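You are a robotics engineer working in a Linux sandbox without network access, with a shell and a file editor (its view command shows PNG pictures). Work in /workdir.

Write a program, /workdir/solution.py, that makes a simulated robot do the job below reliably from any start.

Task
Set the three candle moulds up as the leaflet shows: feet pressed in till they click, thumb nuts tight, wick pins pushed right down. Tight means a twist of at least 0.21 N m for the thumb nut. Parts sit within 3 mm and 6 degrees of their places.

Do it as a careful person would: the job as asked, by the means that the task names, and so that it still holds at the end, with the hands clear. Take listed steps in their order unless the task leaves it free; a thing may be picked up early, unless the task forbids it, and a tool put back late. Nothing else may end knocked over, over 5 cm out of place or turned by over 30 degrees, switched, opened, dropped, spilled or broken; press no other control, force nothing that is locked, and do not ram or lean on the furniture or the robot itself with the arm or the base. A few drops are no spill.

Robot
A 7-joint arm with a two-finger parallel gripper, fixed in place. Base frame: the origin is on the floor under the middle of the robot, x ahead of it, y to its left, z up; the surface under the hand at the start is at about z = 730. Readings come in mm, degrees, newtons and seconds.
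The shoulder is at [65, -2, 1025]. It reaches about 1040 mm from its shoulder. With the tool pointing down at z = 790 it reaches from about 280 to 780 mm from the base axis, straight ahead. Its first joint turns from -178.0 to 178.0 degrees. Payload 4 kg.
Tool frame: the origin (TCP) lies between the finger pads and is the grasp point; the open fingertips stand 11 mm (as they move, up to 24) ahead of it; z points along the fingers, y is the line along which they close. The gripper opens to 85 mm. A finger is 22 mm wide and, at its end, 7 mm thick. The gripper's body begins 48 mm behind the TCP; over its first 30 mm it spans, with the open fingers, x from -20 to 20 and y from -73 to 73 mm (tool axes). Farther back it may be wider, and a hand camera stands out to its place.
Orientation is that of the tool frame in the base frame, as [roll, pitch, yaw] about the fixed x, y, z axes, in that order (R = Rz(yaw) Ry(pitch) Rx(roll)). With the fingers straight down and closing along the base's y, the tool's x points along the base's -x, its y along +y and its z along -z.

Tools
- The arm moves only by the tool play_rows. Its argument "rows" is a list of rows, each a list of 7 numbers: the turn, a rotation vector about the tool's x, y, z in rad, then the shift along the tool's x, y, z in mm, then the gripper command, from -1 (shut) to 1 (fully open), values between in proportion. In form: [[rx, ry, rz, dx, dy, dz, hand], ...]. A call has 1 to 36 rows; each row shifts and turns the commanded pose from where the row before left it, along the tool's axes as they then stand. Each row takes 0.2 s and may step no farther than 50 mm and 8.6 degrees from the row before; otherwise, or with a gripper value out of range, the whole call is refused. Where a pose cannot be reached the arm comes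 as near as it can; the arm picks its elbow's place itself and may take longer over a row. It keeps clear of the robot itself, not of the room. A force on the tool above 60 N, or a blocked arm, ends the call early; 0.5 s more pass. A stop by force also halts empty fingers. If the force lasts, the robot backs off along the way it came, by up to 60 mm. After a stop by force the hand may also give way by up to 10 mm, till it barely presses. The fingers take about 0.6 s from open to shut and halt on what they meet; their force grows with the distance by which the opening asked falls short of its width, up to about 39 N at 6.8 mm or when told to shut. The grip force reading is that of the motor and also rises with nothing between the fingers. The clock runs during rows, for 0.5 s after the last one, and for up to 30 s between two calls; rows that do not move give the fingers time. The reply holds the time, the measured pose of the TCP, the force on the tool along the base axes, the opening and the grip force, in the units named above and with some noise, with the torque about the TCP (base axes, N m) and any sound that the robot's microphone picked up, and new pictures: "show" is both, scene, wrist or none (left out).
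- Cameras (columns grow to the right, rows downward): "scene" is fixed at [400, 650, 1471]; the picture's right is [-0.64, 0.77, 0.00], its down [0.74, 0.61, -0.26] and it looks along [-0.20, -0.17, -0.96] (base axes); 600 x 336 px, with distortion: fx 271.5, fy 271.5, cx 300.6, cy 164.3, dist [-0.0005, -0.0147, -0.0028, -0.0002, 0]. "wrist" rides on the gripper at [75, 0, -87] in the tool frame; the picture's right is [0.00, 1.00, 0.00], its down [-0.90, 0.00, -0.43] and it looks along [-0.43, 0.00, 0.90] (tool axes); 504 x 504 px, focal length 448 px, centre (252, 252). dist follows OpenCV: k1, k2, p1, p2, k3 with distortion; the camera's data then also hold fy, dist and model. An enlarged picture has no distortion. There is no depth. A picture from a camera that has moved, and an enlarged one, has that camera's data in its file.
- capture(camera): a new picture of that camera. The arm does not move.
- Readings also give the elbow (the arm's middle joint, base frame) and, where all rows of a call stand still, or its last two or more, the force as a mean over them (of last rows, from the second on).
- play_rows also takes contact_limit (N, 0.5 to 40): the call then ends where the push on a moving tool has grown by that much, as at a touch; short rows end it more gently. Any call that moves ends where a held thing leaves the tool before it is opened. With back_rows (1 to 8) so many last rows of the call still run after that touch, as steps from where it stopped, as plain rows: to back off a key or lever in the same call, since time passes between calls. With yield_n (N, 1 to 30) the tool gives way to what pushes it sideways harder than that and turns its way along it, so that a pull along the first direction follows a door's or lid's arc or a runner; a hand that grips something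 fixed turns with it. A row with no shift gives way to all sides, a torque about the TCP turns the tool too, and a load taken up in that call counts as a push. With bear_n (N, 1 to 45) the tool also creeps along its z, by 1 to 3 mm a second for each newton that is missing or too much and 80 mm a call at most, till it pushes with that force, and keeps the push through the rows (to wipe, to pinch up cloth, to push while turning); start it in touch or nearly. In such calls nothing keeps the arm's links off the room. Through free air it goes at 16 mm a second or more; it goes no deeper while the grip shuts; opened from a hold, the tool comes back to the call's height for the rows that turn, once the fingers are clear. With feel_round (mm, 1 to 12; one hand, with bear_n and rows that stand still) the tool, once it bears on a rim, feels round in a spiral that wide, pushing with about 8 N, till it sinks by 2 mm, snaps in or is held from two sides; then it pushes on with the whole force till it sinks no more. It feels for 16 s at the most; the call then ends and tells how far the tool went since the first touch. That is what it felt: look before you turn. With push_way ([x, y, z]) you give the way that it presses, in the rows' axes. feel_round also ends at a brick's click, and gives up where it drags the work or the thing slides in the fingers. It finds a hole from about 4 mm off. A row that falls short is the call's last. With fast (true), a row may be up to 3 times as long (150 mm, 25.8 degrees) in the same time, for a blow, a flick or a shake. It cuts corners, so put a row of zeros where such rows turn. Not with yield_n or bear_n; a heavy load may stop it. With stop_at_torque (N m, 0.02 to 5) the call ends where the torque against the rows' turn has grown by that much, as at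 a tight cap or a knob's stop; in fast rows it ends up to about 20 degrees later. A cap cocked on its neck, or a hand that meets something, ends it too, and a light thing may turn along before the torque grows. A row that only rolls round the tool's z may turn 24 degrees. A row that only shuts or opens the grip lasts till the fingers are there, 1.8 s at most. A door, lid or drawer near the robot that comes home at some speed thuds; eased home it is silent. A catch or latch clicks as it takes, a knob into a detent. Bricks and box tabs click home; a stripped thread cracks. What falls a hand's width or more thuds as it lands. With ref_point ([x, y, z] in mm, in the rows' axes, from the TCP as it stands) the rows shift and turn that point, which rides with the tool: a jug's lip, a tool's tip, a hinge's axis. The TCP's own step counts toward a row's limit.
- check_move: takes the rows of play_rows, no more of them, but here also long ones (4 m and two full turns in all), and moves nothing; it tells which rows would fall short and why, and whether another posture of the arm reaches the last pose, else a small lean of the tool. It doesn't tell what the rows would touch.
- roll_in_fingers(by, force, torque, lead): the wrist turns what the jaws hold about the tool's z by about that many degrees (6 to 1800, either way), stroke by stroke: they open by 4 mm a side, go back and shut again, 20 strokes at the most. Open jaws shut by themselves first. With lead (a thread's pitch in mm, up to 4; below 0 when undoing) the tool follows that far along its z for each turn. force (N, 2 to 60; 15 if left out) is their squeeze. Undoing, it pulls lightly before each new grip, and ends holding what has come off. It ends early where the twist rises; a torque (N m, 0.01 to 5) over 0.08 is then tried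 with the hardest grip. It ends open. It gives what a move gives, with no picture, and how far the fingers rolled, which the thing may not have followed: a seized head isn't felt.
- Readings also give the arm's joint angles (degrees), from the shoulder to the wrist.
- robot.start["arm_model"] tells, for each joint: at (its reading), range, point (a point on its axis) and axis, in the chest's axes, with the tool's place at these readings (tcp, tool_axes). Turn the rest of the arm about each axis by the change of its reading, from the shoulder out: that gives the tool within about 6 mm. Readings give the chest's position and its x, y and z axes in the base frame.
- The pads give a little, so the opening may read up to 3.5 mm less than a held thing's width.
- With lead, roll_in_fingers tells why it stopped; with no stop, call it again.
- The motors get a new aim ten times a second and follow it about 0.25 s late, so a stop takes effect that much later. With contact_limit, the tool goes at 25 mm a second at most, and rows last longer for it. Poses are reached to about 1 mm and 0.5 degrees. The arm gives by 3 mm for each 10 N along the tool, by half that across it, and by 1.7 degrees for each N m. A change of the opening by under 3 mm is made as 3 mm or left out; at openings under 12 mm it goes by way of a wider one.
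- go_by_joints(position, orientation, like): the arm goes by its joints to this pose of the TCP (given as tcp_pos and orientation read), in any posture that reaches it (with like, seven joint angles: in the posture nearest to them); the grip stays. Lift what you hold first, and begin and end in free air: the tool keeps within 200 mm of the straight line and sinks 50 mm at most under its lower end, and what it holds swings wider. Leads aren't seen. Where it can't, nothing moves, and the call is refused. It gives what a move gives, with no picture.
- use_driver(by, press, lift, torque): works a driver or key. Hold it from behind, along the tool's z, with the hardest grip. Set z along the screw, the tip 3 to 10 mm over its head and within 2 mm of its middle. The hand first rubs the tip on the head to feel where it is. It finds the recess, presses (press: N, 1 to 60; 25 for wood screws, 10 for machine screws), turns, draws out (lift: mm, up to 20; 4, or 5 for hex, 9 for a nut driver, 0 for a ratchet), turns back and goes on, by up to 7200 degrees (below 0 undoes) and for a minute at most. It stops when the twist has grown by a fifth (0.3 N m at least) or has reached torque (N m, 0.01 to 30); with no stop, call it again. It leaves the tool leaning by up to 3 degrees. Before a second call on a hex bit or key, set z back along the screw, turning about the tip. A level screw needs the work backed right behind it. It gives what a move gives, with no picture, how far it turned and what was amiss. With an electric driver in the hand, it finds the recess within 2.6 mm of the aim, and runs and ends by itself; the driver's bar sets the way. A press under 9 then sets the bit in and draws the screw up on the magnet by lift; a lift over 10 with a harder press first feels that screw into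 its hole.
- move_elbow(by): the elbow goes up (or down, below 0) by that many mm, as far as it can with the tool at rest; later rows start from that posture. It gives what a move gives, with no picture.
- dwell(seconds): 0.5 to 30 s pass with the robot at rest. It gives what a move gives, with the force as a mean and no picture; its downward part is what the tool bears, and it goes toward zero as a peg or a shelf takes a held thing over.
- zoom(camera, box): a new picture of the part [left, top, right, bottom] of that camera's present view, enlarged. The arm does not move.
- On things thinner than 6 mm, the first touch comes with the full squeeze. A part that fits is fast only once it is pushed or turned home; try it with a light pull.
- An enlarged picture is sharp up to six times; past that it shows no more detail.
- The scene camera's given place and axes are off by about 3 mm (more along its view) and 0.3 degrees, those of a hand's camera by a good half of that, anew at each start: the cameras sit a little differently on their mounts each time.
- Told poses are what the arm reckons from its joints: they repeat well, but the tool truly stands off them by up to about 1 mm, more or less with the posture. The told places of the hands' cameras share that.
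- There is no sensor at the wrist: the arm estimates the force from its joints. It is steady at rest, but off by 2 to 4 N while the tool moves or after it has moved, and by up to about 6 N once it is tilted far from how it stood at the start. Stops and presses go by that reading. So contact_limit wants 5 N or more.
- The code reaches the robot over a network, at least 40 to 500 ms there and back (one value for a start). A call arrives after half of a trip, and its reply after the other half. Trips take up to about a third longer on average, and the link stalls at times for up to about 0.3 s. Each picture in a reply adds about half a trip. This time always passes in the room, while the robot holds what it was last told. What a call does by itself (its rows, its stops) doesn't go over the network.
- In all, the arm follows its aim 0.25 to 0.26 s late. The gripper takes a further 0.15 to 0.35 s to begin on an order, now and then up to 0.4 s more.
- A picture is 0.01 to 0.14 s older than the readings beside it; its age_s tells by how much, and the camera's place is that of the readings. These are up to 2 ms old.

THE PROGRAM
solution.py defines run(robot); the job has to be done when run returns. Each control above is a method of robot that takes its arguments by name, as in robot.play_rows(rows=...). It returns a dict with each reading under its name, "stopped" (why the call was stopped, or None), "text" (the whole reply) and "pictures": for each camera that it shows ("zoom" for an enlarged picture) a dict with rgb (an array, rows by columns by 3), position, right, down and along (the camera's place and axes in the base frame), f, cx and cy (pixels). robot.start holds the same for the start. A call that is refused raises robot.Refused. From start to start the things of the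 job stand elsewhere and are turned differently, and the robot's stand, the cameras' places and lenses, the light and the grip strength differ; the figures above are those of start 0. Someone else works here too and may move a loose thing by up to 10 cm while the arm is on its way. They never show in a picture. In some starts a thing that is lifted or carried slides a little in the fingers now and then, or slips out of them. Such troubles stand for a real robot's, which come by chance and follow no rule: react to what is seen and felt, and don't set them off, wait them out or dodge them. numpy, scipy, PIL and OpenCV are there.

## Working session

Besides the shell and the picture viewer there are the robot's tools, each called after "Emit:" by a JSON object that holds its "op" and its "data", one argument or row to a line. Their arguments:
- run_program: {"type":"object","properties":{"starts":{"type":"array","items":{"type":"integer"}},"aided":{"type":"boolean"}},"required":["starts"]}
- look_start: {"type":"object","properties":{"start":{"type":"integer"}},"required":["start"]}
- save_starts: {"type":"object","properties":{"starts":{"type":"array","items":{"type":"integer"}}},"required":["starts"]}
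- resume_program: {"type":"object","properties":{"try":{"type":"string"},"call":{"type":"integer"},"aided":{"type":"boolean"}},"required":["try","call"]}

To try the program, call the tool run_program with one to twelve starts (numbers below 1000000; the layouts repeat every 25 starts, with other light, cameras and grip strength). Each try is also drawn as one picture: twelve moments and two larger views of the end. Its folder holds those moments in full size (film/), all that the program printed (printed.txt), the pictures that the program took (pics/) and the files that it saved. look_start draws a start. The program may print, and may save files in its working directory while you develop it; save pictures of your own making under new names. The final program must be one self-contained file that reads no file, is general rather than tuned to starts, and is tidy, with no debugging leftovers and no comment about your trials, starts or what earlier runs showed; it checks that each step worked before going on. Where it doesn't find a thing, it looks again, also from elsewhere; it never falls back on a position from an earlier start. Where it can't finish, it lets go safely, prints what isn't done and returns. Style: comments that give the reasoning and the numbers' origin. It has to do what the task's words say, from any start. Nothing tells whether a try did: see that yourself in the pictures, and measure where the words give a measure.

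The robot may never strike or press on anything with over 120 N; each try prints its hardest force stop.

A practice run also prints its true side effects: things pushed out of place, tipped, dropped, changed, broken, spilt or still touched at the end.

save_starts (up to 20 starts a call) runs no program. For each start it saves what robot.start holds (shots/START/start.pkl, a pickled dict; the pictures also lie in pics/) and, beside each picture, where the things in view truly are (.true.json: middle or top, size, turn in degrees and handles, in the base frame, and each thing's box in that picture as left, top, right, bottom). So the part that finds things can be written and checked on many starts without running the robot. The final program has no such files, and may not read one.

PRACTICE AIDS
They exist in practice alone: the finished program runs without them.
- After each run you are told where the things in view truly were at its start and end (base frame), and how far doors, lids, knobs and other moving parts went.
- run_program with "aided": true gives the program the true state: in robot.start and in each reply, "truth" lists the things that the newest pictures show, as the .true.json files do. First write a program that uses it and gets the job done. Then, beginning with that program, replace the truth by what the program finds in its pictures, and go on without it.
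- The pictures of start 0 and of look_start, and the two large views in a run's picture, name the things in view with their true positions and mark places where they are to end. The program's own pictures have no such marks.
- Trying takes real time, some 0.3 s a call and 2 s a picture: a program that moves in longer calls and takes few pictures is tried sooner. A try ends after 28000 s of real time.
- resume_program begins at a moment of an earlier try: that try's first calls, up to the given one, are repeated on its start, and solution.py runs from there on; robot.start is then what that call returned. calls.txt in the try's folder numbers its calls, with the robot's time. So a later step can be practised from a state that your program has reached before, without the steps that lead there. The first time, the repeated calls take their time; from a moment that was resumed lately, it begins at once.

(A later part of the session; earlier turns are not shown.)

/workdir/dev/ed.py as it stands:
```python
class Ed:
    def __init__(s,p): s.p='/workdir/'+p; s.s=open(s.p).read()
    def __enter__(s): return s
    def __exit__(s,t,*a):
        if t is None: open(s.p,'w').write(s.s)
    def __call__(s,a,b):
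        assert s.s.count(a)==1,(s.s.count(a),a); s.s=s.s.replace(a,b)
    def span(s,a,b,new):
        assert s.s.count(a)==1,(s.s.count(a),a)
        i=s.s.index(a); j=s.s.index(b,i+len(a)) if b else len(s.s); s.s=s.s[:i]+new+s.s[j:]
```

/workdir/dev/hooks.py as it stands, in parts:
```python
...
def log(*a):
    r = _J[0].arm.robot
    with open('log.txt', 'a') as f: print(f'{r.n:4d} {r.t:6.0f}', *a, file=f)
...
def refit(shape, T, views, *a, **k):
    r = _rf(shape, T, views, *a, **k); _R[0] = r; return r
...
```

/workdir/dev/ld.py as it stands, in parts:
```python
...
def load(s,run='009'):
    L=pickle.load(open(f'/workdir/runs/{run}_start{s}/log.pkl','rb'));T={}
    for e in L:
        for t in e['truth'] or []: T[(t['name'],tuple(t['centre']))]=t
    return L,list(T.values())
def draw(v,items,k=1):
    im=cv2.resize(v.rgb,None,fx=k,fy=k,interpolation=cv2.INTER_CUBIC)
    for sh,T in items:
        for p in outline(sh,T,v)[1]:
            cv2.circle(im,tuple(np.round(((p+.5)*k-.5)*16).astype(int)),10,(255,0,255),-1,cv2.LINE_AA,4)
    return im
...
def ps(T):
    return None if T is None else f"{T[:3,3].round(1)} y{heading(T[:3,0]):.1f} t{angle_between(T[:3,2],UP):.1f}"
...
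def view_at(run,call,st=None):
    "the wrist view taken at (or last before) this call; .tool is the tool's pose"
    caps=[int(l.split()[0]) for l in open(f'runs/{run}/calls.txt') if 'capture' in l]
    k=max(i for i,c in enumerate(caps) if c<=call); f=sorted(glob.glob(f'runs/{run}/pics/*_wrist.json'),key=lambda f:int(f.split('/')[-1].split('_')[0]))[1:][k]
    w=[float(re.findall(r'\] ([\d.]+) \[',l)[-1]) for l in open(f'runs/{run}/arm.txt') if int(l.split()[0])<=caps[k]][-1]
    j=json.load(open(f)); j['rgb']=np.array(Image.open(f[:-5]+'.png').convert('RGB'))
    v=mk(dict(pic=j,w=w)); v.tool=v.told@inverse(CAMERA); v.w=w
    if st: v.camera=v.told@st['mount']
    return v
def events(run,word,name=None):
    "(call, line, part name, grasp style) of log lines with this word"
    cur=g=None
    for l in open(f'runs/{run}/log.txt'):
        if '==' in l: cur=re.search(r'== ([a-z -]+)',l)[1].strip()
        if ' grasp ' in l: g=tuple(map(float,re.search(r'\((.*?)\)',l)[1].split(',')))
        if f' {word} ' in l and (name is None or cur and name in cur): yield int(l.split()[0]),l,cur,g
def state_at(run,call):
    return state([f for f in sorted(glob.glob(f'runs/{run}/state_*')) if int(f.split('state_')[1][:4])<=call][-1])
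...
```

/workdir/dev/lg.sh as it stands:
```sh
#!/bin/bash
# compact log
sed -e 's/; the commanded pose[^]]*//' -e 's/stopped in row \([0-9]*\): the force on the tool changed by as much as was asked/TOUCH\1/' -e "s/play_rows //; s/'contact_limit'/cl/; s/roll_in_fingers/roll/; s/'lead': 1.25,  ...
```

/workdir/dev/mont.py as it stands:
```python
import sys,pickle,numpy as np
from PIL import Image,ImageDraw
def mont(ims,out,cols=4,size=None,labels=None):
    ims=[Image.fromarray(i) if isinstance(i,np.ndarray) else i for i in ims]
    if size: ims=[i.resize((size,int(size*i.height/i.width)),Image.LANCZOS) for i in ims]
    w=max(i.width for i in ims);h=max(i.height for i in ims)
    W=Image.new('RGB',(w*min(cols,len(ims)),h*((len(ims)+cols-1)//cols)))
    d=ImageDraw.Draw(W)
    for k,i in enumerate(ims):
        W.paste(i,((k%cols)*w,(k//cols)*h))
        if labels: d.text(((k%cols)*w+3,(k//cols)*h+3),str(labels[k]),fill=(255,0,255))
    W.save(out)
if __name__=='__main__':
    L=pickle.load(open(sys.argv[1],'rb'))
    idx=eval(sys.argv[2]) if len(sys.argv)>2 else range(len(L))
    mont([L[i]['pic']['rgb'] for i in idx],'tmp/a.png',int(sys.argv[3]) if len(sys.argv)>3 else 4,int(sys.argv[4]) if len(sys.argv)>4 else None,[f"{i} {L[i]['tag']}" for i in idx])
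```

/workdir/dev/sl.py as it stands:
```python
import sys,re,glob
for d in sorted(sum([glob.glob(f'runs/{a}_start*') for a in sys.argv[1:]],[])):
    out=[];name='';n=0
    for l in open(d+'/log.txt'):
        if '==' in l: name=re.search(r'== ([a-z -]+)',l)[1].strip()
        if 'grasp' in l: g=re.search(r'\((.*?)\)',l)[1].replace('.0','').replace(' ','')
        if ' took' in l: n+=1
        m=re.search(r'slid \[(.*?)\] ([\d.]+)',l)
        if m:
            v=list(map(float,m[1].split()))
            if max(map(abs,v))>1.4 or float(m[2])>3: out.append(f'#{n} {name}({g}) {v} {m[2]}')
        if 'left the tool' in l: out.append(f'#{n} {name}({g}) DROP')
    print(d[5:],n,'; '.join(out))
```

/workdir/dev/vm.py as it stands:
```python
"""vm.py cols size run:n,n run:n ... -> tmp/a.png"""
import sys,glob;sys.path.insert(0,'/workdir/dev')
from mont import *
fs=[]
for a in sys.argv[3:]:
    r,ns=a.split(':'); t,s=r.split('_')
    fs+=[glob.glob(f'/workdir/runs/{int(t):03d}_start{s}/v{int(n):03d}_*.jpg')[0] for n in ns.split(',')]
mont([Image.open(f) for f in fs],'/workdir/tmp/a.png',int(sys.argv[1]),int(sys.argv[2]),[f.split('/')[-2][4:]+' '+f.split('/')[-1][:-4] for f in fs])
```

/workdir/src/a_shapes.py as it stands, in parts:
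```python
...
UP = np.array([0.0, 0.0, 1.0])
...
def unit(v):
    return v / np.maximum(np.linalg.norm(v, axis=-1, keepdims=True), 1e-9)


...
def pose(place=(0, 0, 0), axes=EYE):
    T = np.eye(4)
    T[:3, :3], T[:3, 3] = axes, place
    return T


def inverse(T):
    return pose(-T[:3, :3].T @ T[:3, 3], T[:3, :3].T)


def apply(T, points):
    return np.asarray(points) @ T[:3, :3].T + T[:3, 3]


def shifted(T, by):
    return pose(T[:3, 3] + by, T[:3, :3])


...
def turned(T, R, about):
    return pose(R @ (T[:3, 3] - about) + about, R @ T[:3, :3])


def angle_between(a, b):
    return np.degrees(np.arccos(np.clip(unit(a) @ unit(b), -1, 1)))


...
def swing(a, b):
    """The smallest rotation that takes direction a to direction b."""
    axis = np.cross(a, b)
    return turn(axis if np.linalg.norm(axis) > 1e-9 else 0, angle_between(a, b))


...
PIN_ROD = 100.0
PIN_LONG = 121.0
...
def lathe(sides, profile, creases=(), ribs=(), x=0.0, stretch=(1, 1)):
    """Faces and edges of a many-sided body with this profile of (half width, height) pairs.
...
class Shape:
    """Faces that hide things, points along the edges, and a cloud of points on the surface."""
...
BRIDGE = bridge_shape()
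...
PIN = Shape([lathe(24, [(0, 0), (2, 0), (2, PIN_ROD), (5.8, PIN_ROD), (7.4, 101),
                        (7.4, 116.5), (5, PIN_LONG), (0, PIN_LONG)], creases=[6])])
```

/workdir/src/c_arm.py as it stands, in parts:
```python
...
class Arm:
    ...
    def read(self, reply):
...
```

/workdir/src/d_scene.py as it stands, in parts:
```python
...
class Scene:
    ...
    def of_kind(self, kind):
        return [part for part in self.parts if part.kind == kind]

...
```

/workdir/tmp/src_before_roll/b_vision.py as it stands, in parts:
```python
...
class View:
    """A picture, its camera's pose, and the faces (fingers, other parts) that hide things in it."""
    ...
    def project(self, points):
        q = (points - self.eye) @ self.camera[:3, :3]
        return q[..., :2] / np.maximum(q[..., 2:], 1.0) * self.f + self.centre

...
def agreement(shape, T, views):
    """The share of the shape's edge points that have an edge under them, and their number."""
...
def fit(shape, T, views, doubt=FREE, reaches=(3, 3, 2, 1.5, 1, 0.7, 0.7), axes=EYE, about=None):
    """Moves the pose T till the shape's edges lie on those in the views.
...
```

```bash
cd /workdir && python dev/sl.py 026 027 029 035 043 | grep -o "#[0-9]* wick pin([^)]*) [^;]*" | head -30; grep -h -B3 -A2 "slipped" runs/028_start112/log.txt runs/028_start123/log.txt | cut -c1-190 | head -30
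```

```text
#12 wick pin(0,7.5,1,0) [-0.3, 0.2, 2.8] 1.5
#12 wick pin(0,0,1,0) [-0.0, -0.0, 1.6] 2.1
#13 wick pin(0,0,1,0) [0.1, -0.0, 1.5] 0.6
#17 wick pin(0,7.5,0,0) [0.1, -1.8, -0.5] 0.4
#18 wick pin(0,0,2,0) [0.0, -1.6, -3.3] 1.4
#13 wick pin(0,0,0,0) [-0.0, 0.0, 1.7] 1.0
#14 wick pin(0,0,0,0) [0.0, -0.2, 2.1] 0.6
#13 wick pin(0,7.5,0,0) [0.4, 0.2, -3.8] 5.9
#13 wick pin(0,7.5,0,0) [-0.2, -0.1, 2.9] 1.9
#13 wick pin(0,0,0,0,0) [-0.2, -0.1, -1.7] 1.7
#14 wick pin(0,0,0,0,0) [-0.2, 0.4, -1.9] 1.6
#13 wick pin(0,0,0,0,0) [0.0, -0.0, 1.8] 0.7
#10 wick pin(0,0,0,0,0) [0.1, -0.1, 2.0] 0.7
#13 wick pin(0,0,0,0,0) [-0.0, -0.1, 2.2] 0.8
 236    343   grasp (0.0, 0.0, 0.0, 0.0, 0.0) direct lean 0
 239    347   gate bridge 0.88 moved [ 0.2 -0.   0. ] tilt 0.0 [v35]
 245    354      * play_rows {} [352.2, 438.1, 804.1] F [-0.8, 1.0, -0.3] w 0.0 ['stopped in row 5: the held thing left the tool; the commanded pose is now the measured one']
 245    354 !! TROUBLE Trouble('the bridge slipped out') check:1274 < take:1491 < install:1625 < finish:1757 < attend_to:1742
 252    364   find bridge 2 [(0.87, [355, 438, 746], 0)] 0s ['[v36]', '[v37]']
 252    364   grasp (0.0, 0.0, 0.0, 0.0, 0.0) direct lean 0
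--
 220    316   grasp (0.0, 0.0, 0.0, 0.0, 0.0) direct lean 0
 223    321   gate bridge 0.88 moved [ 0.  -0.3 -0. ] tilt 0.0 [v33]
 229    328      * play_rows {} [348.5, 419.7, 807.6] F [1.0, 1.0, -0.3] w 0.0 ['stopped in row 6: the held thing left the tool; the commanded pose is now the measured one']
 229    328 !! TROUBLE Trouble('the bridge slipped out') check:1274 < take:1491 < install:1625 < finish:1757 < attend_to:1742
 236    338   find bridge 2 [(0.86, [346, 421, 746], 0)] 0s ['[v34]', '[v35]']
 236    338   grasp (0.0, 0.0, 0.0, 0.0, 0.0) direct lean 0
--
 358    643   grasp (0.0, 0.0, 0.0, 0.0, 0.0) direct lean 0
 361    647   gate thumb nut 0.66 moved [-0.6  1.1 -1.2] tilt 0.0 [v55]
 367    654      * play_rows {} [481.1, 181.2, 817.0] F [-0.2, 0.5, -1.1] w 0.0 ['stopped in row 6: the held thing left the tool; the commanded pose is now the measured one']
 367    654 !! TROUBLE Trouble('the thumb nut slipped out') check:1274 < take:1491 < install:1625 < finish:1757 < attend_to:1742
 374    665   find thumb nut 2 [(0.73, [482, 181, 747], 0)] 0s ['[v56]', '[v57]']
 374    665   grasp (0.0, 0.0, 0.0, 0.0, 0.0) direct lean 0
```

```bash
cd /workdir && python dev/vm.py 4 480 47_204:93,96,97,101; cp tmp/a.png tmp/b.png; python dev/vm.py 4 400 47_237:86,87 47_210:84,85 47_216:88,89 47_221:88,89; grep -n "DROP wick" -A4 runs/047_start2{10,16,21}/log.txt | grep -v "\*\|TROUBLE" | cut -c1-200; cat tmp/d3a.txt
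```

```text
runs/047_start210/log.txt:193: 489   1079 ## DROP wick pin 2 11 [638.2 362.  858.8] y-89.2 t0.3
runs/047_start210/log.txt-196- 497   1090   find wick pin 2 [(0.8, [621, 419, 745], 88)] 2s ['[v69]', '[v70]']
--
runs/047_start216/log.txt:218: 564   1188 ## DROP wick pin 5 10 [620.  284.6 894.2] y-90.0 t0.5
runs/047_start216/log.txt-221- 572   1200   find wick pin 2 [(0.82, [618, 229, 745], 89)] 2s ['[v77]', '[v78]']
--
runs/047_start221/log.txt:234: 611   1249 ## DROP wick pin 10 26 [558.3 400.2 891.5] y-132.5 t3.7
runs/047_start221/log.txt-237- 619   1259   find wick pin 2 [(0.79, [664, 520, 735], 85)] 3s ['[v84]', '[v85]']
start220 rof0.85 wip0.75(0.75) wip0.75(0.65) wip0.65(0.44) thn0.71 thn0.78 sif0.89 sqf0.89 brb0.96 rot0.72<<467(0.45) sit0.84(0.33) sqt0.77 39s 15120 15120
start20 rof0.87 wip0.76(0.74) wip0.74(0.65) wip0.65(0.51) thn0.70 thn0.81 sif0.87 sqf0.86 brb0.94 rot0.72(0.42) sit0.84(0.28) sqt0.77 33s 14737 14737
```

View /workdir/tmp/b.png

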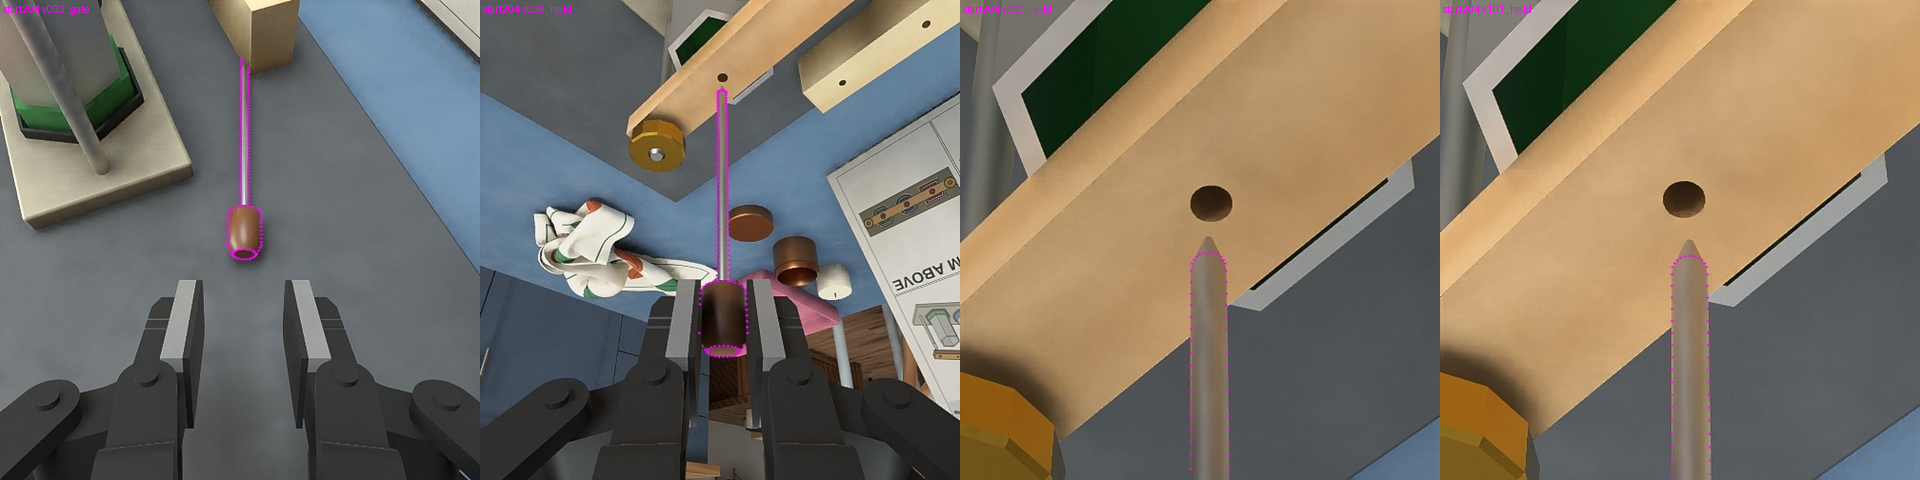

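```bash
cd /workdir && cat > tmp/q4.py <<'E'
exec(open('dev/ld.py').read())
run='047_start237'
sc,st=state_at(run,661)
p=[p for p in sc.of_kind('pin') if abs(p.T[2,2])<.5][0]; print(ps(p.T))
calls=[int(l.split()[0]) for l in open(f'runs/{run}/log.txt') if 'gate wick' in l and 'tilt 8' in l]
vs=[view_at(run,c,st) for c in calls[:3]]+[view_at(run,c,st) for c in (609,611,619,621)]
T=fit(PIN,p.T,vs[3:]); T=fit(PIN,T,vs); print(ps(T),apply(T,p.hold),agreement(PIN,T,vs))
out=[]
for v in vs[:2]:
    # rectified strip along the pin
    side=unit(np.cross(T[:3,2],apply(T,[0,0,60])-v.eye))
    z,x=np.meshgrid(np.arange(-10,130,.1),np.arange(-10,10,.1))
    P=T[:3,3]+z[...,None]*T[:3,2]+x[...,None]*side
    im=cv2.remap(v.rgb,v.project(P).astype(np.float32),None,cv2.INTER_CUBIC)
    for k in (0,2,4,6,100,121): im[:70,100+k*10]=(255,0,255)
    out.append(im); print(angle_between(T[:3,2],T[:3,3]-v.eye))
cv2.imwrite('tmp/a.png',np.vstack(out)[...,::-1])
E
python tmp/q4.py; grep -h -A12 '"wick pin' shots/0/pics/*wrist.true.json shots/0/pics/*scene.true.json | tr -d ' \n' | cut -c1-400
```

```text
[450.3 596.4 738.6] y76.7 t85.7
[450.2 596.8 738.6] y75.8 t85.9 [557.28 568.69 746.54] (np.float64(0.7716186252771619), 902)
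138.78125923244212
132.6443848053297
{"time_s":0.0,"things":[{"name":"squaremouldtube","centre":[485.0,109.0,779.0],"size":[43.0,43.0,80.0],"yaw":-176.0,"tilt":0,"foot_top_z":[739.0,819.0],"box":[0,348,9,373]},{"name":"wickpin","centre":[554.0,380.0,799.0],"size":[15.0,15.0,121.0],"yaw":-90.0,"tilt":1,"foot_top_z":[739.0,860.0],"box":[233,442,250,504]},{"name":"roundmouldtube","centre":[341.0,170.0,779.0],"size":[46.0,46.0,80.0],"yaw
```

View /workdir/tmp/a.png

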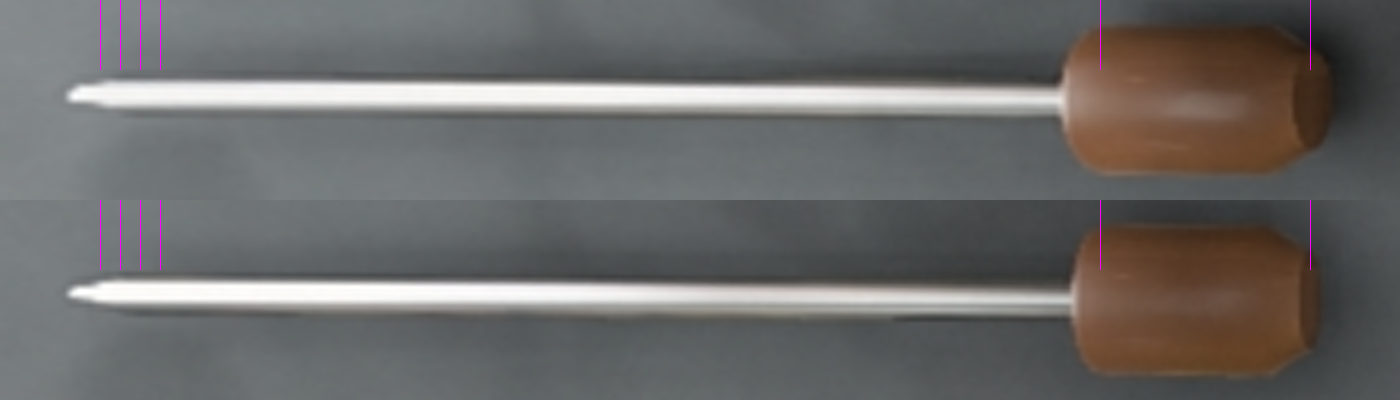

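```bash
cd /workdir && cat > tmp/q5.py <<'E'
exec(open('dev/ld.py').read())
def pin(r0,h): return Shape([lathe(24, [(0, 0), (r0, 0), (2, h), (2, PIN_ROD), (5.8, PIN_ROD), (7.4, 101),(7.4, 116.5), (5, PIN_LONG), (0, PIN_LONG)], creases=[7])])
run='047_start237'
sc,st=state_at(run,661)
p=[p for p in sc.of_kind('pin') if abs(p.T[2,2])<.5][0]
calls=[int(l.split()[0]) for l in open(f'runs/{run}/log.txt') if 'gate wick' in l and 'tilt 8' in l]
vs=[view_at(run,c,st) for c in calls[:3]]+[view_at(run,c,st) for c in (609,611,619,621)]
for r0,h in ((1.99,.1),(.5,3),(.5,4),(.5,5),(.3,4),(.8,4)):
    S=pin(r0,h); T=fit(S,p.T,vs[3:]); T=fit(S,T,vs); T=fit(S,T,vs); print(r0,h,ps(T),apply(T,p.hold),agreement(S,T,vs))
# zoom of 204
run='047_start204'; sc,st=state_at(run,640)
import os
zs=sorted(glob.glob(f'runs/{run}/pics/*zoom.json'),key=lambda f:int(f.split('/')[-1].split('_')[0])); print(len(zs),zs[4:7])
ims=[np.array(Image.open(z[:-5]+'.png').convert('RGB')) for z in (zs[1],zs[5])]
print(ims[0].shape, json.load(open(zs[5]))['f'])
cv2.imwrite('tmp/a.png',np.hstack([cv2.resize(i[170:330,170:330],None,fx=4,fy=4,interpolation=cv2.INTER_CUBIC) for i in ims])[...,::-1])
E
python tmp/q5.py
```

```text
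1.99 0.1 [450.2 596.8 738.5] y75.8 t85.8 [557.28 568.67 746.58] (np.float64(0.7705817782656421), 911)
0.5 3 [450.  596.4 739.8] y74.7 t86.5 [557.27 568.68 746.54] (np.float64(0.7924944812362031), 906)
0.5 4 [450.  596.4 739.9] y77.1 t86.6 [557.27 568.69 746.54] (np.float64(0.7991120976692564), 901)
0.5 5 [450.  596.4 740. ] y77.1 t86.6 [557.27 568.66 746.66] (np.float64(0.7978021978021979), 910)
0.3 4 [450.  596.4 740.1] y76.0 t86.7 [557.27 568.69 746.53] (np.float64(0.802660753880266), 902)
0.8 4 [450.1 596.5 739.5] y75.6 t86.3 [557.29 568.69 746.64] (np.float64(0.793141592920354), 904)
60 ['runs/047_start204/pics/730_zoom.json', 'runs/047_start204/pics/735_zoom.json', 'runs/047_start204/pics/743_zoom.json']
(504, 504, 3) 1793.8
```

View /workdir/tmp/a.png

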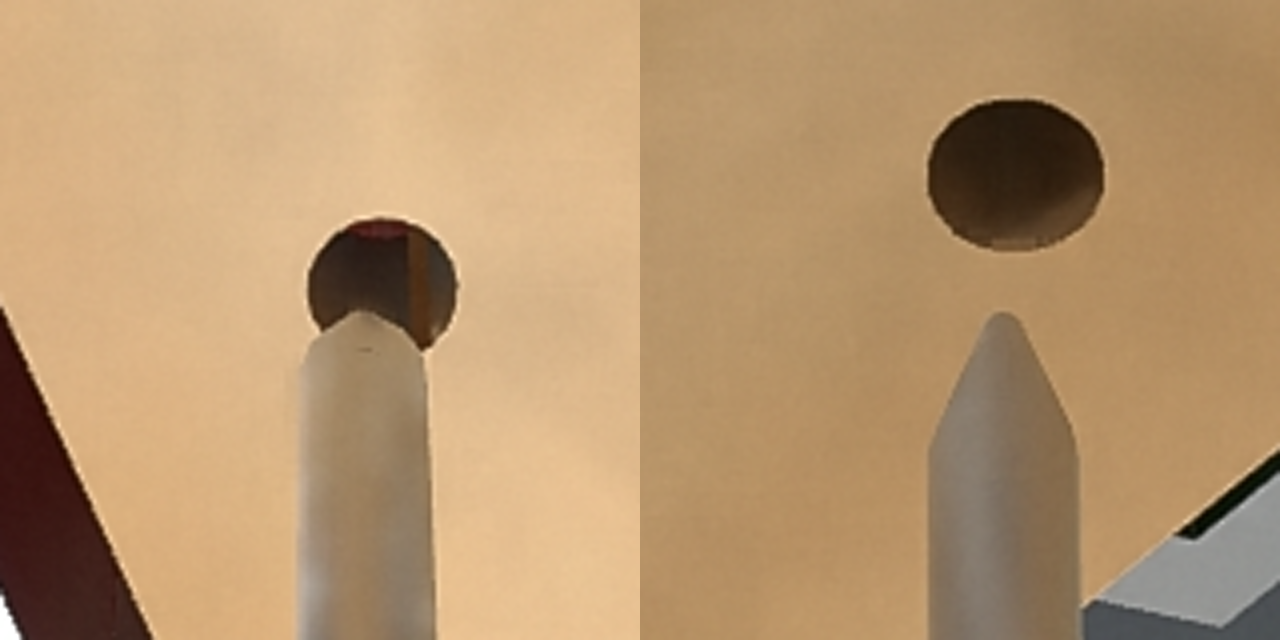

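```bash
cd /workdir && cat > tmp/e2.py <<'E'
import sys; sys.path.insert(0,'dev')
from ed import Ed
with Ed('src/a_shapes.py') as r:
    r('''PIN = Shape([lathe(24, [(0, 0), (2, 0), (2, PIN_ROD), (5.8, PIN_ROD), (7.4, 101),
                        (7.4, 116.5), (5, PIN_LONG), (0, PIN_LONG)], creases=[6])])''',
'''PIN = Shape([lathe(24, [(0, 0), (0.5, 0), (2, 5), (2, PIN_ROD), (5.8, PIN_ROD), (7.4, 101),
                        (7.4, 116.5), (5, PIN_LONG), (0, PIN_LONG)], creases=[7])])''')
E
python tmp/e2.py; cat > tmp/q6.py <<'E'
# in-hand fits of pins with the old and new model; the picture taken last before each insertion
exec(open('dev/ld.py').read())
OLD=Shape([lathe(24, [(0, 0), (2, 0), (2, PIN_ROD), (5.8, PIN_ROD), (7.4, 101),(7.4, 116.5), (5, PIN_LONG), (0, PIN_LONG)], creases=[6])])
def zoom_at(run,call,st,v0):
    caps=[int(l.split()[0]) for l in open(f'runs/{run}/calls.txt') if 'zoom' in l]
    k=max(i for i,c in enumerate(caps) if c<=call); f=sorted(glob.glob(f'runs/{run}/pics/*_zoom.json'),key=lambda f:int(f.split('/')[-1].split('_')[0]))[k]
    j=json.load(open(f)); j['rgb']=np.array(Image.open(f[:-5]+'.png').convert('RGB'))
    v=View(j,v0.hand); v.camera=v.told@st['mount']; return v
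ims=[]
for run in sys.argv[1:]:
    L=open(f'runs/{run}/log.txt').read().split('\n'); n=0
    for call,l,cur,g in events(run,'glide','pin'):
        sc,st=state_at(run,call); p=sc.parts[-1]
        v=view_at(run,call,st); z=zoom_at(run,call,st,v)
        G=[x for x in p.grasps if np.allclose(x.style[:len(g)],g)][0]
        T0=v.tool@inverse(G.T); T0=turned(T0,swing(T0[:3,2],UP),apply(T0,p.hold)); res=[]
        along, closing = T0[:3, 2], v.tool[:3, 1]; aside = unit(np.cross(closing, along)); axes = np.c_[aside, np.cross(along, aside), along]
        T=T0
        for S in (OLD,PIN):
            for _ in range(2): share,T=refit(S,T,[v,z],lambda:[shifted(T,axes@[0,0,k]) for k in range(-12,7,3)],.8,(.5,.5,3,1,5,.01),axes=axes,about=p.hold)
            res.append((share,T))
        d=(res[1][1]-res[0][1])[:3,3]@axes
        nxt=[re.findall(r'\] F|([\d.]+)\] F',x) for x in L[L.index(l.rstrip('\n'))+1:][:2] if 'contact_limit' in x]
        print(run[4:],g[1:3],'old',round(res[0][0],2),'new',round(res[1][0],2),'tip moved',d.round(1),'tip z',res[1][1][2,3].round(1),'touch',[round(float(x[0])-v.tool[2,3]+res[1][1][2,3]-862,1) for x in nxt],flush=True)
        if n<2: ims.append(cv2.getRectSubPix(draw(z,[(PIN,res[1][1])],3),(300,300),tuple(map(float,z.project(res[1][1][:3,3])*3))))
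        n+=1
        if n>4: break
cv2.imwrite('tmp/a.png',np.hstack(ims[:6])[...,::-1])
E
python tmp/q6.py 047_start204 047_start211 047_start227 043_start213 043_start218 043_start249
```

```text
start204 (0.0, 0.0) old 0.89 new 0.88 tip moved [-1.5 -0.  -0.6] tip z 874.4 touch [np.float64(-1.1), np.float64(-93.8)]
start204 (7.5, 0.0) old 0.81 new 0.8 tip moved [-1.4 -0.  -0. ] tip z 875.4 touch [np.float64(-99.3)]
start204 (-37.5, 2.0) old 0.71 new 0.81 tip moved [-3.7 -0.   0. ] tip z 875.2 touch [np.float64(0.9)]
start204 (-37.5, 2.0) old 0.75 new 0.85 tip moved [-3.7 -0.   0.1] tip z 875.8 touch [np.float64(0.8)]
start204 (-37.5, 2.0) old 0.76 new 0.84 tip moved [-3.8 -0.1  0. ] tip z 875.9 touch [np.float64(0.9)]
start211 (0.0, 0.0) old 0.83 new 0.86 tip moved [-1.5  0.  -0.3] tip z 875.8 touch [np.float64(-0.9)]
start211 (0.0, 0.0) old 0.9 new 0.91 tip moved [-1.3 -0.  -0.1] tip z 876.0 touch [np.float64(-92.1)]
start211 (0.0, 0.0) old 0.85 new 0.85 tip moved [-1.6 -0.   0.1] tip z 876.4 touch [np.float64(-99.5)]
start211 (0.0, 0.0) old 0.84 new 0.86 tip moved [-1.7 -0.  -0.1] tip z 875.8 touch [np.float64(0.5)]
start211 (0.0, 0.0) old 0.84 new 0.85 tip moved [-1.7  0.  -0. ] tip z 876.0 touch [np.float64(0.1)]
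start227 (0.0, 0.0) old 0.87 new 0.86 tip moved [-1.5  0.  -0.5] tip z 873.5 touch [np.float64(-1.4)]
start227 (0.0, 0.0) old 0.88 new 0.87 tip moved [-1.5 -0.  -0.5] tip z 875.6 touch [np.float64(-1.5), np.float64(-73.4)]
start227 (0.0, 0.0) old 0.86 new 0.86 tip moved [-1.7 -0.  -0.2] tip z 875.8 touch [np.float64(-69.5), np.float64(-100.6)]
start227 (0.0, 0.0) old 0.84 new 0.84 tip moved [-1.5 -0.  -0.2] tip z 875.3 touch [np.float64(-69.6), np.float64(-100.9)]
start213 (7.5, 0.0) old 0.86 new 0.89 tip moved [-1.2  0.  -0.8] tip z 874.0 touch [np.float64(-94.6)]
start213 (7.5, 0.0) old 0.78 new 0.82 tip moved [-1.1  0.  -0.8] tip z 873.0 touch [np.float64(-101.3)]
start213 (0.0, 0.0) old 0.88 new 0.88 tip moved [-1.4  0.  -0.3] tip z 874.2 touch [np.float64(-100.6)]
start218 (7.5, 0.0) old 0.88 new 0.89 tip moved [-1.2  0.  -0.5] tip z 874.9 touch [np.float64(-100.4)]
start218 (7.5, 0.0) old 0.79 new 0.83 tip moved [-1.3  0.  -0.6] tip z 874.0 touch [np.float64(-101.0)]
start218 (0.0, 0.0) old 0.87 new 0.87 tip moved [-1.5  0.  -0.4] tip z 875.0 touch [np.float64(-1.3)]
start218 (0.0, 0.0) old 0.86 new 0.88 tip moved [-1.5  0.  -0.4] tip z 875.6 touch [np.float64(-1.3), np.float64(-1.8)]
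start218 (0.0, 0.0) old 0.85 new 0.85 tip moved [-1.5  0.  -0.4] tip z 874.6 touch [np.float64(-101.3)]
start249 (0.0, 0.0) old 0.87 new 0.86 tip moved [-1.8  0.   0.1] tip z 875.1 touch [np.float64(-101.0)]
start249 (0.0, 0.0) old 0.89 new 0.89 tip moved [-1.4  0.  -0.6] tip z 873.9 touch [np.float64(-0.8)]
start249 (0.0, 0.0) old 0.87 new 0.89 tip moved [-1.4  0.  -0.6] tip z 875.4 touch [np.float64(-0.7), np.float64(-0.7)]
start249 (0.0, 0.0) old 0.87 new 0.89 tip moved [-1.4 -0.  -0.6] tip z 876.1 touch [np.float64(-94.1)]
start249 (0.0, 0.0) old 0.84 new 0.86 tip moved [-1.6  0.  -0.3] tip z 875.8 touch [np.float64(-1.2), np.float64(-100.5)]
```

```bash
cd /workdir && grep -h -A4 "DROP bridge" runs/047_start20{3,6}/log.txt | grep "DROP\|find" | cut -c1-200; grep -h -A8 "DROP square tube" runs/047_start208/log.txt | grep "DROP\|find"| cut -c1-200; for s in 206 208; do grep -h "find" runs/047_start$s/log.txt | tail -1 | cut -c1-200; done; python dev/vm.py 4 400 47_210:69 47_216:77 47_221:84 47_237:86 47_206:$(grep -h "find" runs/047_start206/log.txt | tail -1 | grep -o "v[0-9]*" | head -1 | tr -d v) 47_208:$(grep -h "find" runs/047_start208/log.txt | tail -1 | grep -o "v[0-9]*" | head -1 | tr -d v); cat tmp/d3a.txt
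```

```text
 218    437 ## DROP bridge 4 11 [398.6 320.2 911.5] y90.1 t0.4
 227    452   find bridge 2 [(0.88, [398, 320, 746], 0)] 1s ['[v32]', '[v33]']
 283    473 ## DROP bridge 6 11 [381.2 420.9 911.1] y89.7 t0.1
 292    487   find bridge 2 [(0.87, [382, 421, 746], 0)] 3s ['[v39]', '[v40]']
 177    296 ## DROP square tube 12 18 [524.6 385.7 871.4] y83.7 t1.9
 186    308   find square tube 2 [(0.79, [570, 486, 761], 90)] 4s ['[v24]', '[v25]']
 191    327   find square tube 2 [(0.91, [570, 486, 762], 90)] 0s ['[v26]', '[v27]']
 196    345   find square tube 2 [(0.92, [570, 486, 762], 90)] 0s ['[v28]', '[v29]']
 327    608   find bridge 2 [(0.87, [382, 421, 746], 0)] 0s ['[v53]', '[v54]']
 280    508   find square tube 2 [(0.92, [570, 486, 762], 90)] 0s ['[v48]', '[v49]']
start220 rof0.85 wip0.75(0.75) wip0.75(0.65) wip0.65(0.44) thn0.71 thn0.78 sif0.89 sqf0.89 brb0.96 rot0.72<<467(0.45) sit0.84(0.33) sqt0.77 39s 15120 15120
start20 rof0.87 wip0.76(0.74) wip0.74(0.65) wip0.65(0.51) thn0.70 thn0.81 sif0.87 sqf0.86 brb0.94 rot0.72(0.42) sit0.84(0.28) sqt0.77 33s 14737 14737
start170 rof0.86 wip0.73(0.69) wip0.69(0.60) wip0.60(0.48) thn0.72(0.67) thn0.68(0.53) sif0.83 sqf0.84 brb0.91 rot0.67(0.46) sit0.81(0.35) sqt0.70 55s 14699 14699
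start203 rof0.87 wip0.80(0.76) wip0.76(0.73) wip0.73 thn0.80 thn0.76 sif0.82 sqf0.72 brb0.91 rot0.81 sit0.76 sqt0.77 11s 14996 14996
start204 rof0.85 wip0.80(0.77) wip0.77(0.75) wip0.75 thn0.81 thn0.83 sif0.84 sqf0.86 brb0.91 rot0.82 sit0.86 sqt0.88(0.12) 11s 14981 14981
```

View /workdir/tmp/a.png

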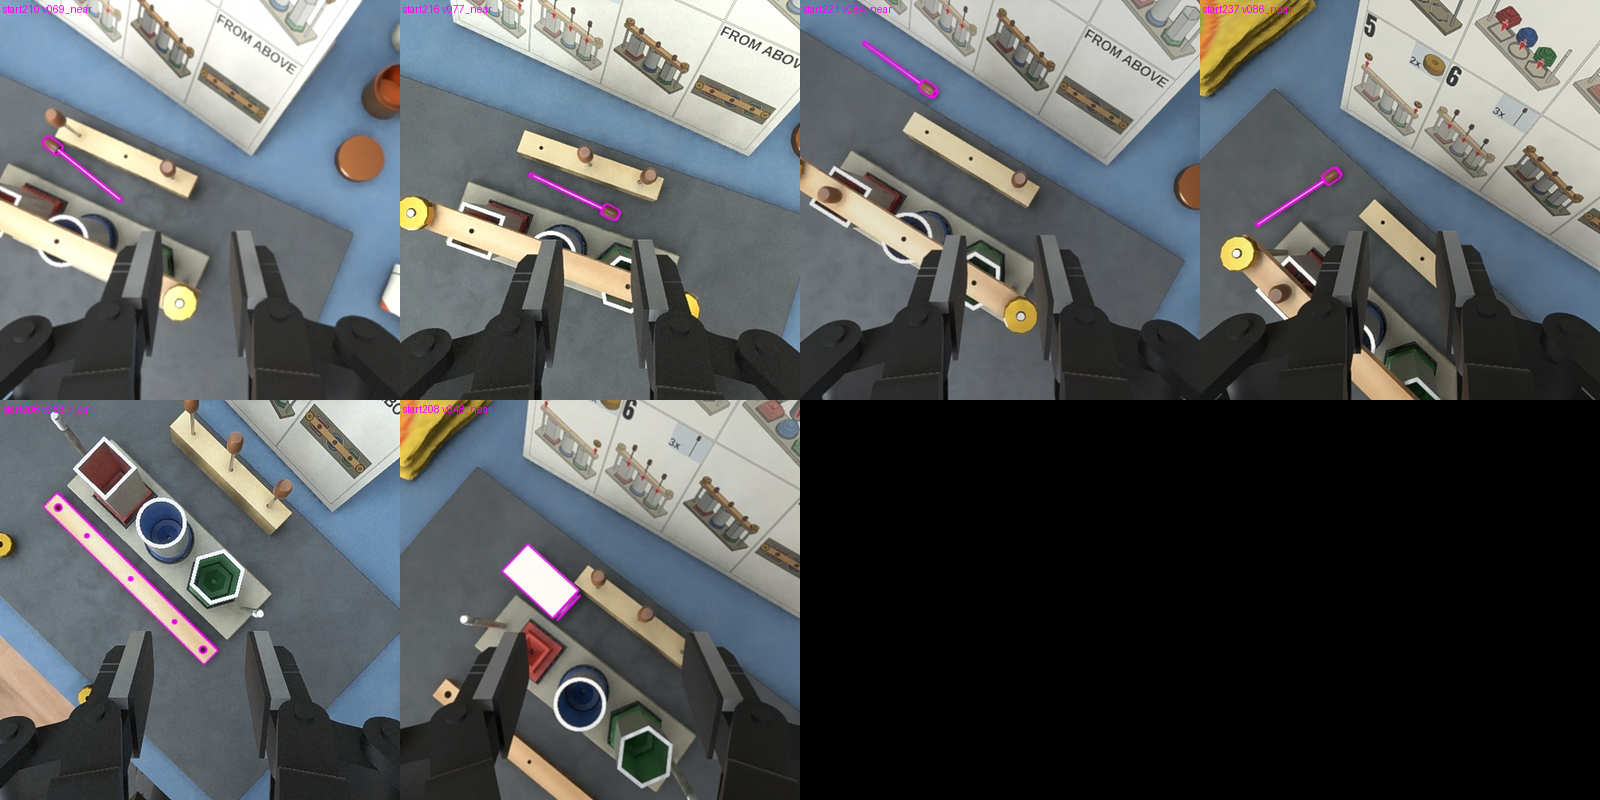

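```bash
cd /workdir && dev/lg.sh 047_start237 170 | awk '$1>=671' | head -24; echo; dev/lg.sh 047_start203 170 | awk '$1>=218' | head -36
```

```text
 671 1386 find wick pin 2 [(0.82, [508, 581, 743], 86)] 1s [v102, v103]
 671 1386 grasp (0.0, 97.5, 2.0, 0.0, 0.0) staged lean 13
 674 1395 gate wick pin 0.63 moved [ 0.6 -0.4 2.4] tilt 87.8 v104
 680 1403 took 14.8
 682 1409 held [ 0.73 56. ] slid [ 0.1 -0.3 0.2] 0.9 [v105]
 685 1414 * {cl: 5} [479.2, 181.4, 771.5] F [-0.8, -0.7, 3.0] w 14.4 [TOUCH5]
 687 1417 grasp (0.0, -45.0, 2.0, 0.0, 0.0) direct lean 42
 690 1426 gate wick pin 0.66 moved [1.3 0.7 1.5] tilt 84.7 v106
 695 1432 !! TROUBLE Trouble(the fingers didnt get the wick pin) take:1577 < install:1719 < finish:1853 < attend_to:1838
 701 1445 find wick pin 2 [(0.87, [452, 233, 743], 85)] 1s [v107, v108]
 701 1445 grasp (0.0, 82.5, 2.0, 0.0, 0.0) staged lean 8
 704 1455 gate wick pin 0.63 moved [-0.3 -0.1 -1. ] tilt 86.6 v109
 704 1455 grasp (0.0, 90.0, 2.0, 9.0, 0.0) staged lean 9
 707 1463 gate wick pin 0.6 moved [-0.3 0.1 -0.3] tilt 87.0 v110
 707 1463 !! TROUBLE Trouble(there is no room to take the wick pin) choose:1539 < take:1548 < install:1719 < finish:1853 < attend_to:1838
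 713 1479 find wick pin 2 [(0.86, [452, 233, 743], 85)] 0s [v111, v112]

 218 437 ## DROP bridge 4 11 [398.6 320.2 911.5] y90.1 t0.4
 219 438 * {} [399.1, 320.3, 938.8] F [0.6, 0.7, 0.0] w 36.4 [heard: thud]
 220 440 !! TROUBLE Trouble(the bridge slipped out) check:1354 < _dropping:2023 < hover:1592 < put_in:1642 < install:1725 < finish:1853 < attend_to:1838
 227 452 find bridge 2 [(0.88, [398, 320, 746], 0)] 1s [v32, v33]
 227 452 grasp (0.0, 0.0, 0.0, 0.0, 0.0) direct lean 0
 230 459 gate bridge 0.89 moved [-0. -0.4 0. ] tilt 0.0 v34
 236 470 took 24.1
 238 473 held [ 0.97 98. ] slid [74.9 -0.2 -0.8] 0.5 [v35]
 242 478 held [ 0.93 98. ] slid [ 0. 0.1 -0.2] 0.1 [v36]
 246 484 glide miss [0.13 0.42 1.95] 0.2
 247 486 * {cl: 6} [501.3, 245.7, 899.8] F [1.6, 1.4, 0.9] w 24.1 [TOUCH8]
 248 489 * {cl: 14} [501.2, 245.4, 898.4] F [0.6, 2.9, 2.4] w 24.1 [TOUCH7]
 250 490 held [ 0.93 98. ] slid [-0.6 0.3 10.4] 7.4 [v37]
 254 495 held [ 0.91 96. ] slid [-0. -0. 1.4] 1.9 [v38]
 258 501 glide miss [ 0.29 -0.02 2.06] 0.28
 259 503 * {cl: 6} [501.3, 242.2, 904.6] F [0.8, 0.3, 0.7] w 24.1 [TOUCH5]
 261 505 held [ 0.93 97. ] slid [-0.2 0. 1.1] 0.5 [v39]
 265 509 held [ 0.92 97. ] slid [ 0.1 -0. 0.1] 0.4 [v40]
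 269 515 glide miss [0.34 0.44 1.38] 0.43
 270 517 * {cl: 6} [501.0, 242.7, 904.6] F [0.2, 2.5, 0.4] w 24.1 [TOUCH4]
 272 518 held [ 0.94 96. ] slid [-0.3 0. 1.5] 0.8 [v41]
 276 523 held [ 0.93 97. ] slid [ 0. -0. 0.2] 0.3 [v42]
 280 528 glide miss [-0.27 0.02 2.03] 0.48
 281 530 * {cl: 6} [501.1, 241.9, 904.2] F [-0.3, 0.3, 0.7] w 24.1 [TOUCH5]
 282 532 !! TROUBLE Trouble(the bridge doesnt go in) put_in:1662 < install:1725 < finish:1853 < attend_to:1838
 283 533 !! TROUBLE Trouble(there is no room to set the bridge down) hover:1591 < put_in:1642 < finish:1848 < attend_to:1838
 284 535 !! TROUBLE Trouble(there is no room to set the bridge down) hover:1591 < put_in:1642 < finish:1848 < attend_to:1838
 285 537 == bridge [398.3 320. 739. ] y90.3 t0.0 real 430s
 285 537 !! TROUBLE Trouble(there is no room to set the bridge down) hover:1591 < put_in:1642 < finish:1848 < attend_to:1838
 286 539 !! TROUBLE Trouble(there is no room to set the bridge down) hover:1591 < put_in:1642 < finish:1848 < attend_to:1838
 287 541 !! TROUBLE Trouble(there is no room to set the bridge down) hover:1591 < put_in:1642 < finish:1848 < attend_to:1838
 288 543 !! TROUBLE Trouble(there is no room to set the bridge down) hover:1591 < put_in:1642 < finish:1848 < attend_to:1838
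 290 549 * {cl: 5} [500.7, 241.1, 904.0] F [-0.6, 0.9, 2.8] w 24.1 [TOUCH8]
```

```bash
cd /workdir && cat > tmp/q7.py <<'E'
exec(open('dev/ld.py').read())
run='047_start203'; sc,st=state_at(run,238); p=sc.parts[6]
v=view_at(run,238,st); G=[x for x in p.grasps if np.allclose(x.style,0)][0]
E=v.tool@inverse(G.T)
along, closing = E[:3, 2], v.tool[:3, 1]; aside = unit(np.cross(closing, along)); axes = np.c_[aside, np.cross(along, aside), along]
out=[]
for x in (0,75,-75,49,-49):
    T=fit(BRIDGE,E@pose([x,0,0]),[v],(3,.5,3,1,5,3),axes=axes,about=p.hold); print(x,agreement(BRIDGE,T,[v]),(inverse(E)@T)[:3,3])
    out.append(draw(v,[(BRIDGE,T)]))
cv2.imwrite('tmp/a.png',np.hstack(out[:3])[...,::-1])
E
python tmp/q7.py; grep -h -A6 "== bridge" runs/04[37]*/log.txt runs/035*/log.txt | grep held | awk '{print $4,$5,$6}' | tr -d '[]' | sort | tr '\n' ';'
```

```text
0 (np.float64(0.7857142857142857), 98) [-0.01 -0.03  0.  ]
75 (np.float64(0.9693877551020408), 98) [74.99  0.19  0.78]
-75 (np.float64(0.4909090909090909), 110) [-74.64  -0.16   0.11]
49 (np.float64(0.7216494845360825), 97) [48.71  0.14  0.4 ]
-49 (np.float64(0.6530612244897959), 98) [-47.03  -0.15  -0.56]
 0.72 99.; 0.81 78.; 0.81 93.; 0.82 93.; 0.82 96.; 0.83 93.; 0.83 95.; 0.84 89.; 0.84 91.; 0.84 92.; 0.84 96.; 0.85 89.; 0.85 92.; 0.85 93.; 0.85 95.; 0.85 95.; 0.85 96.; 0.86 92.; 0.86 92.; 0.86 92.; 0.86 93.; 0.86 96.; 0.86 97.; 0.87 105.; 0.87 86.; 0.87 87.; 0.87 92.; 0.87 92.; 0.87 94.; 0.88 104.; 0.88 92.; 0.88 92.; 0.88 92.; 0.88 94.; 0.88 94.; 0.88 94.; 0.88 94.; 0.88 96.; 0.88 99.; 0.89 89.; 0.89 91.; 0.89 93.; 0.9 104.; 0.9 89.; 0.9 96.; 0.91 86.; 0.91 94.; 0.91 94.; 0.92 88.;
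```

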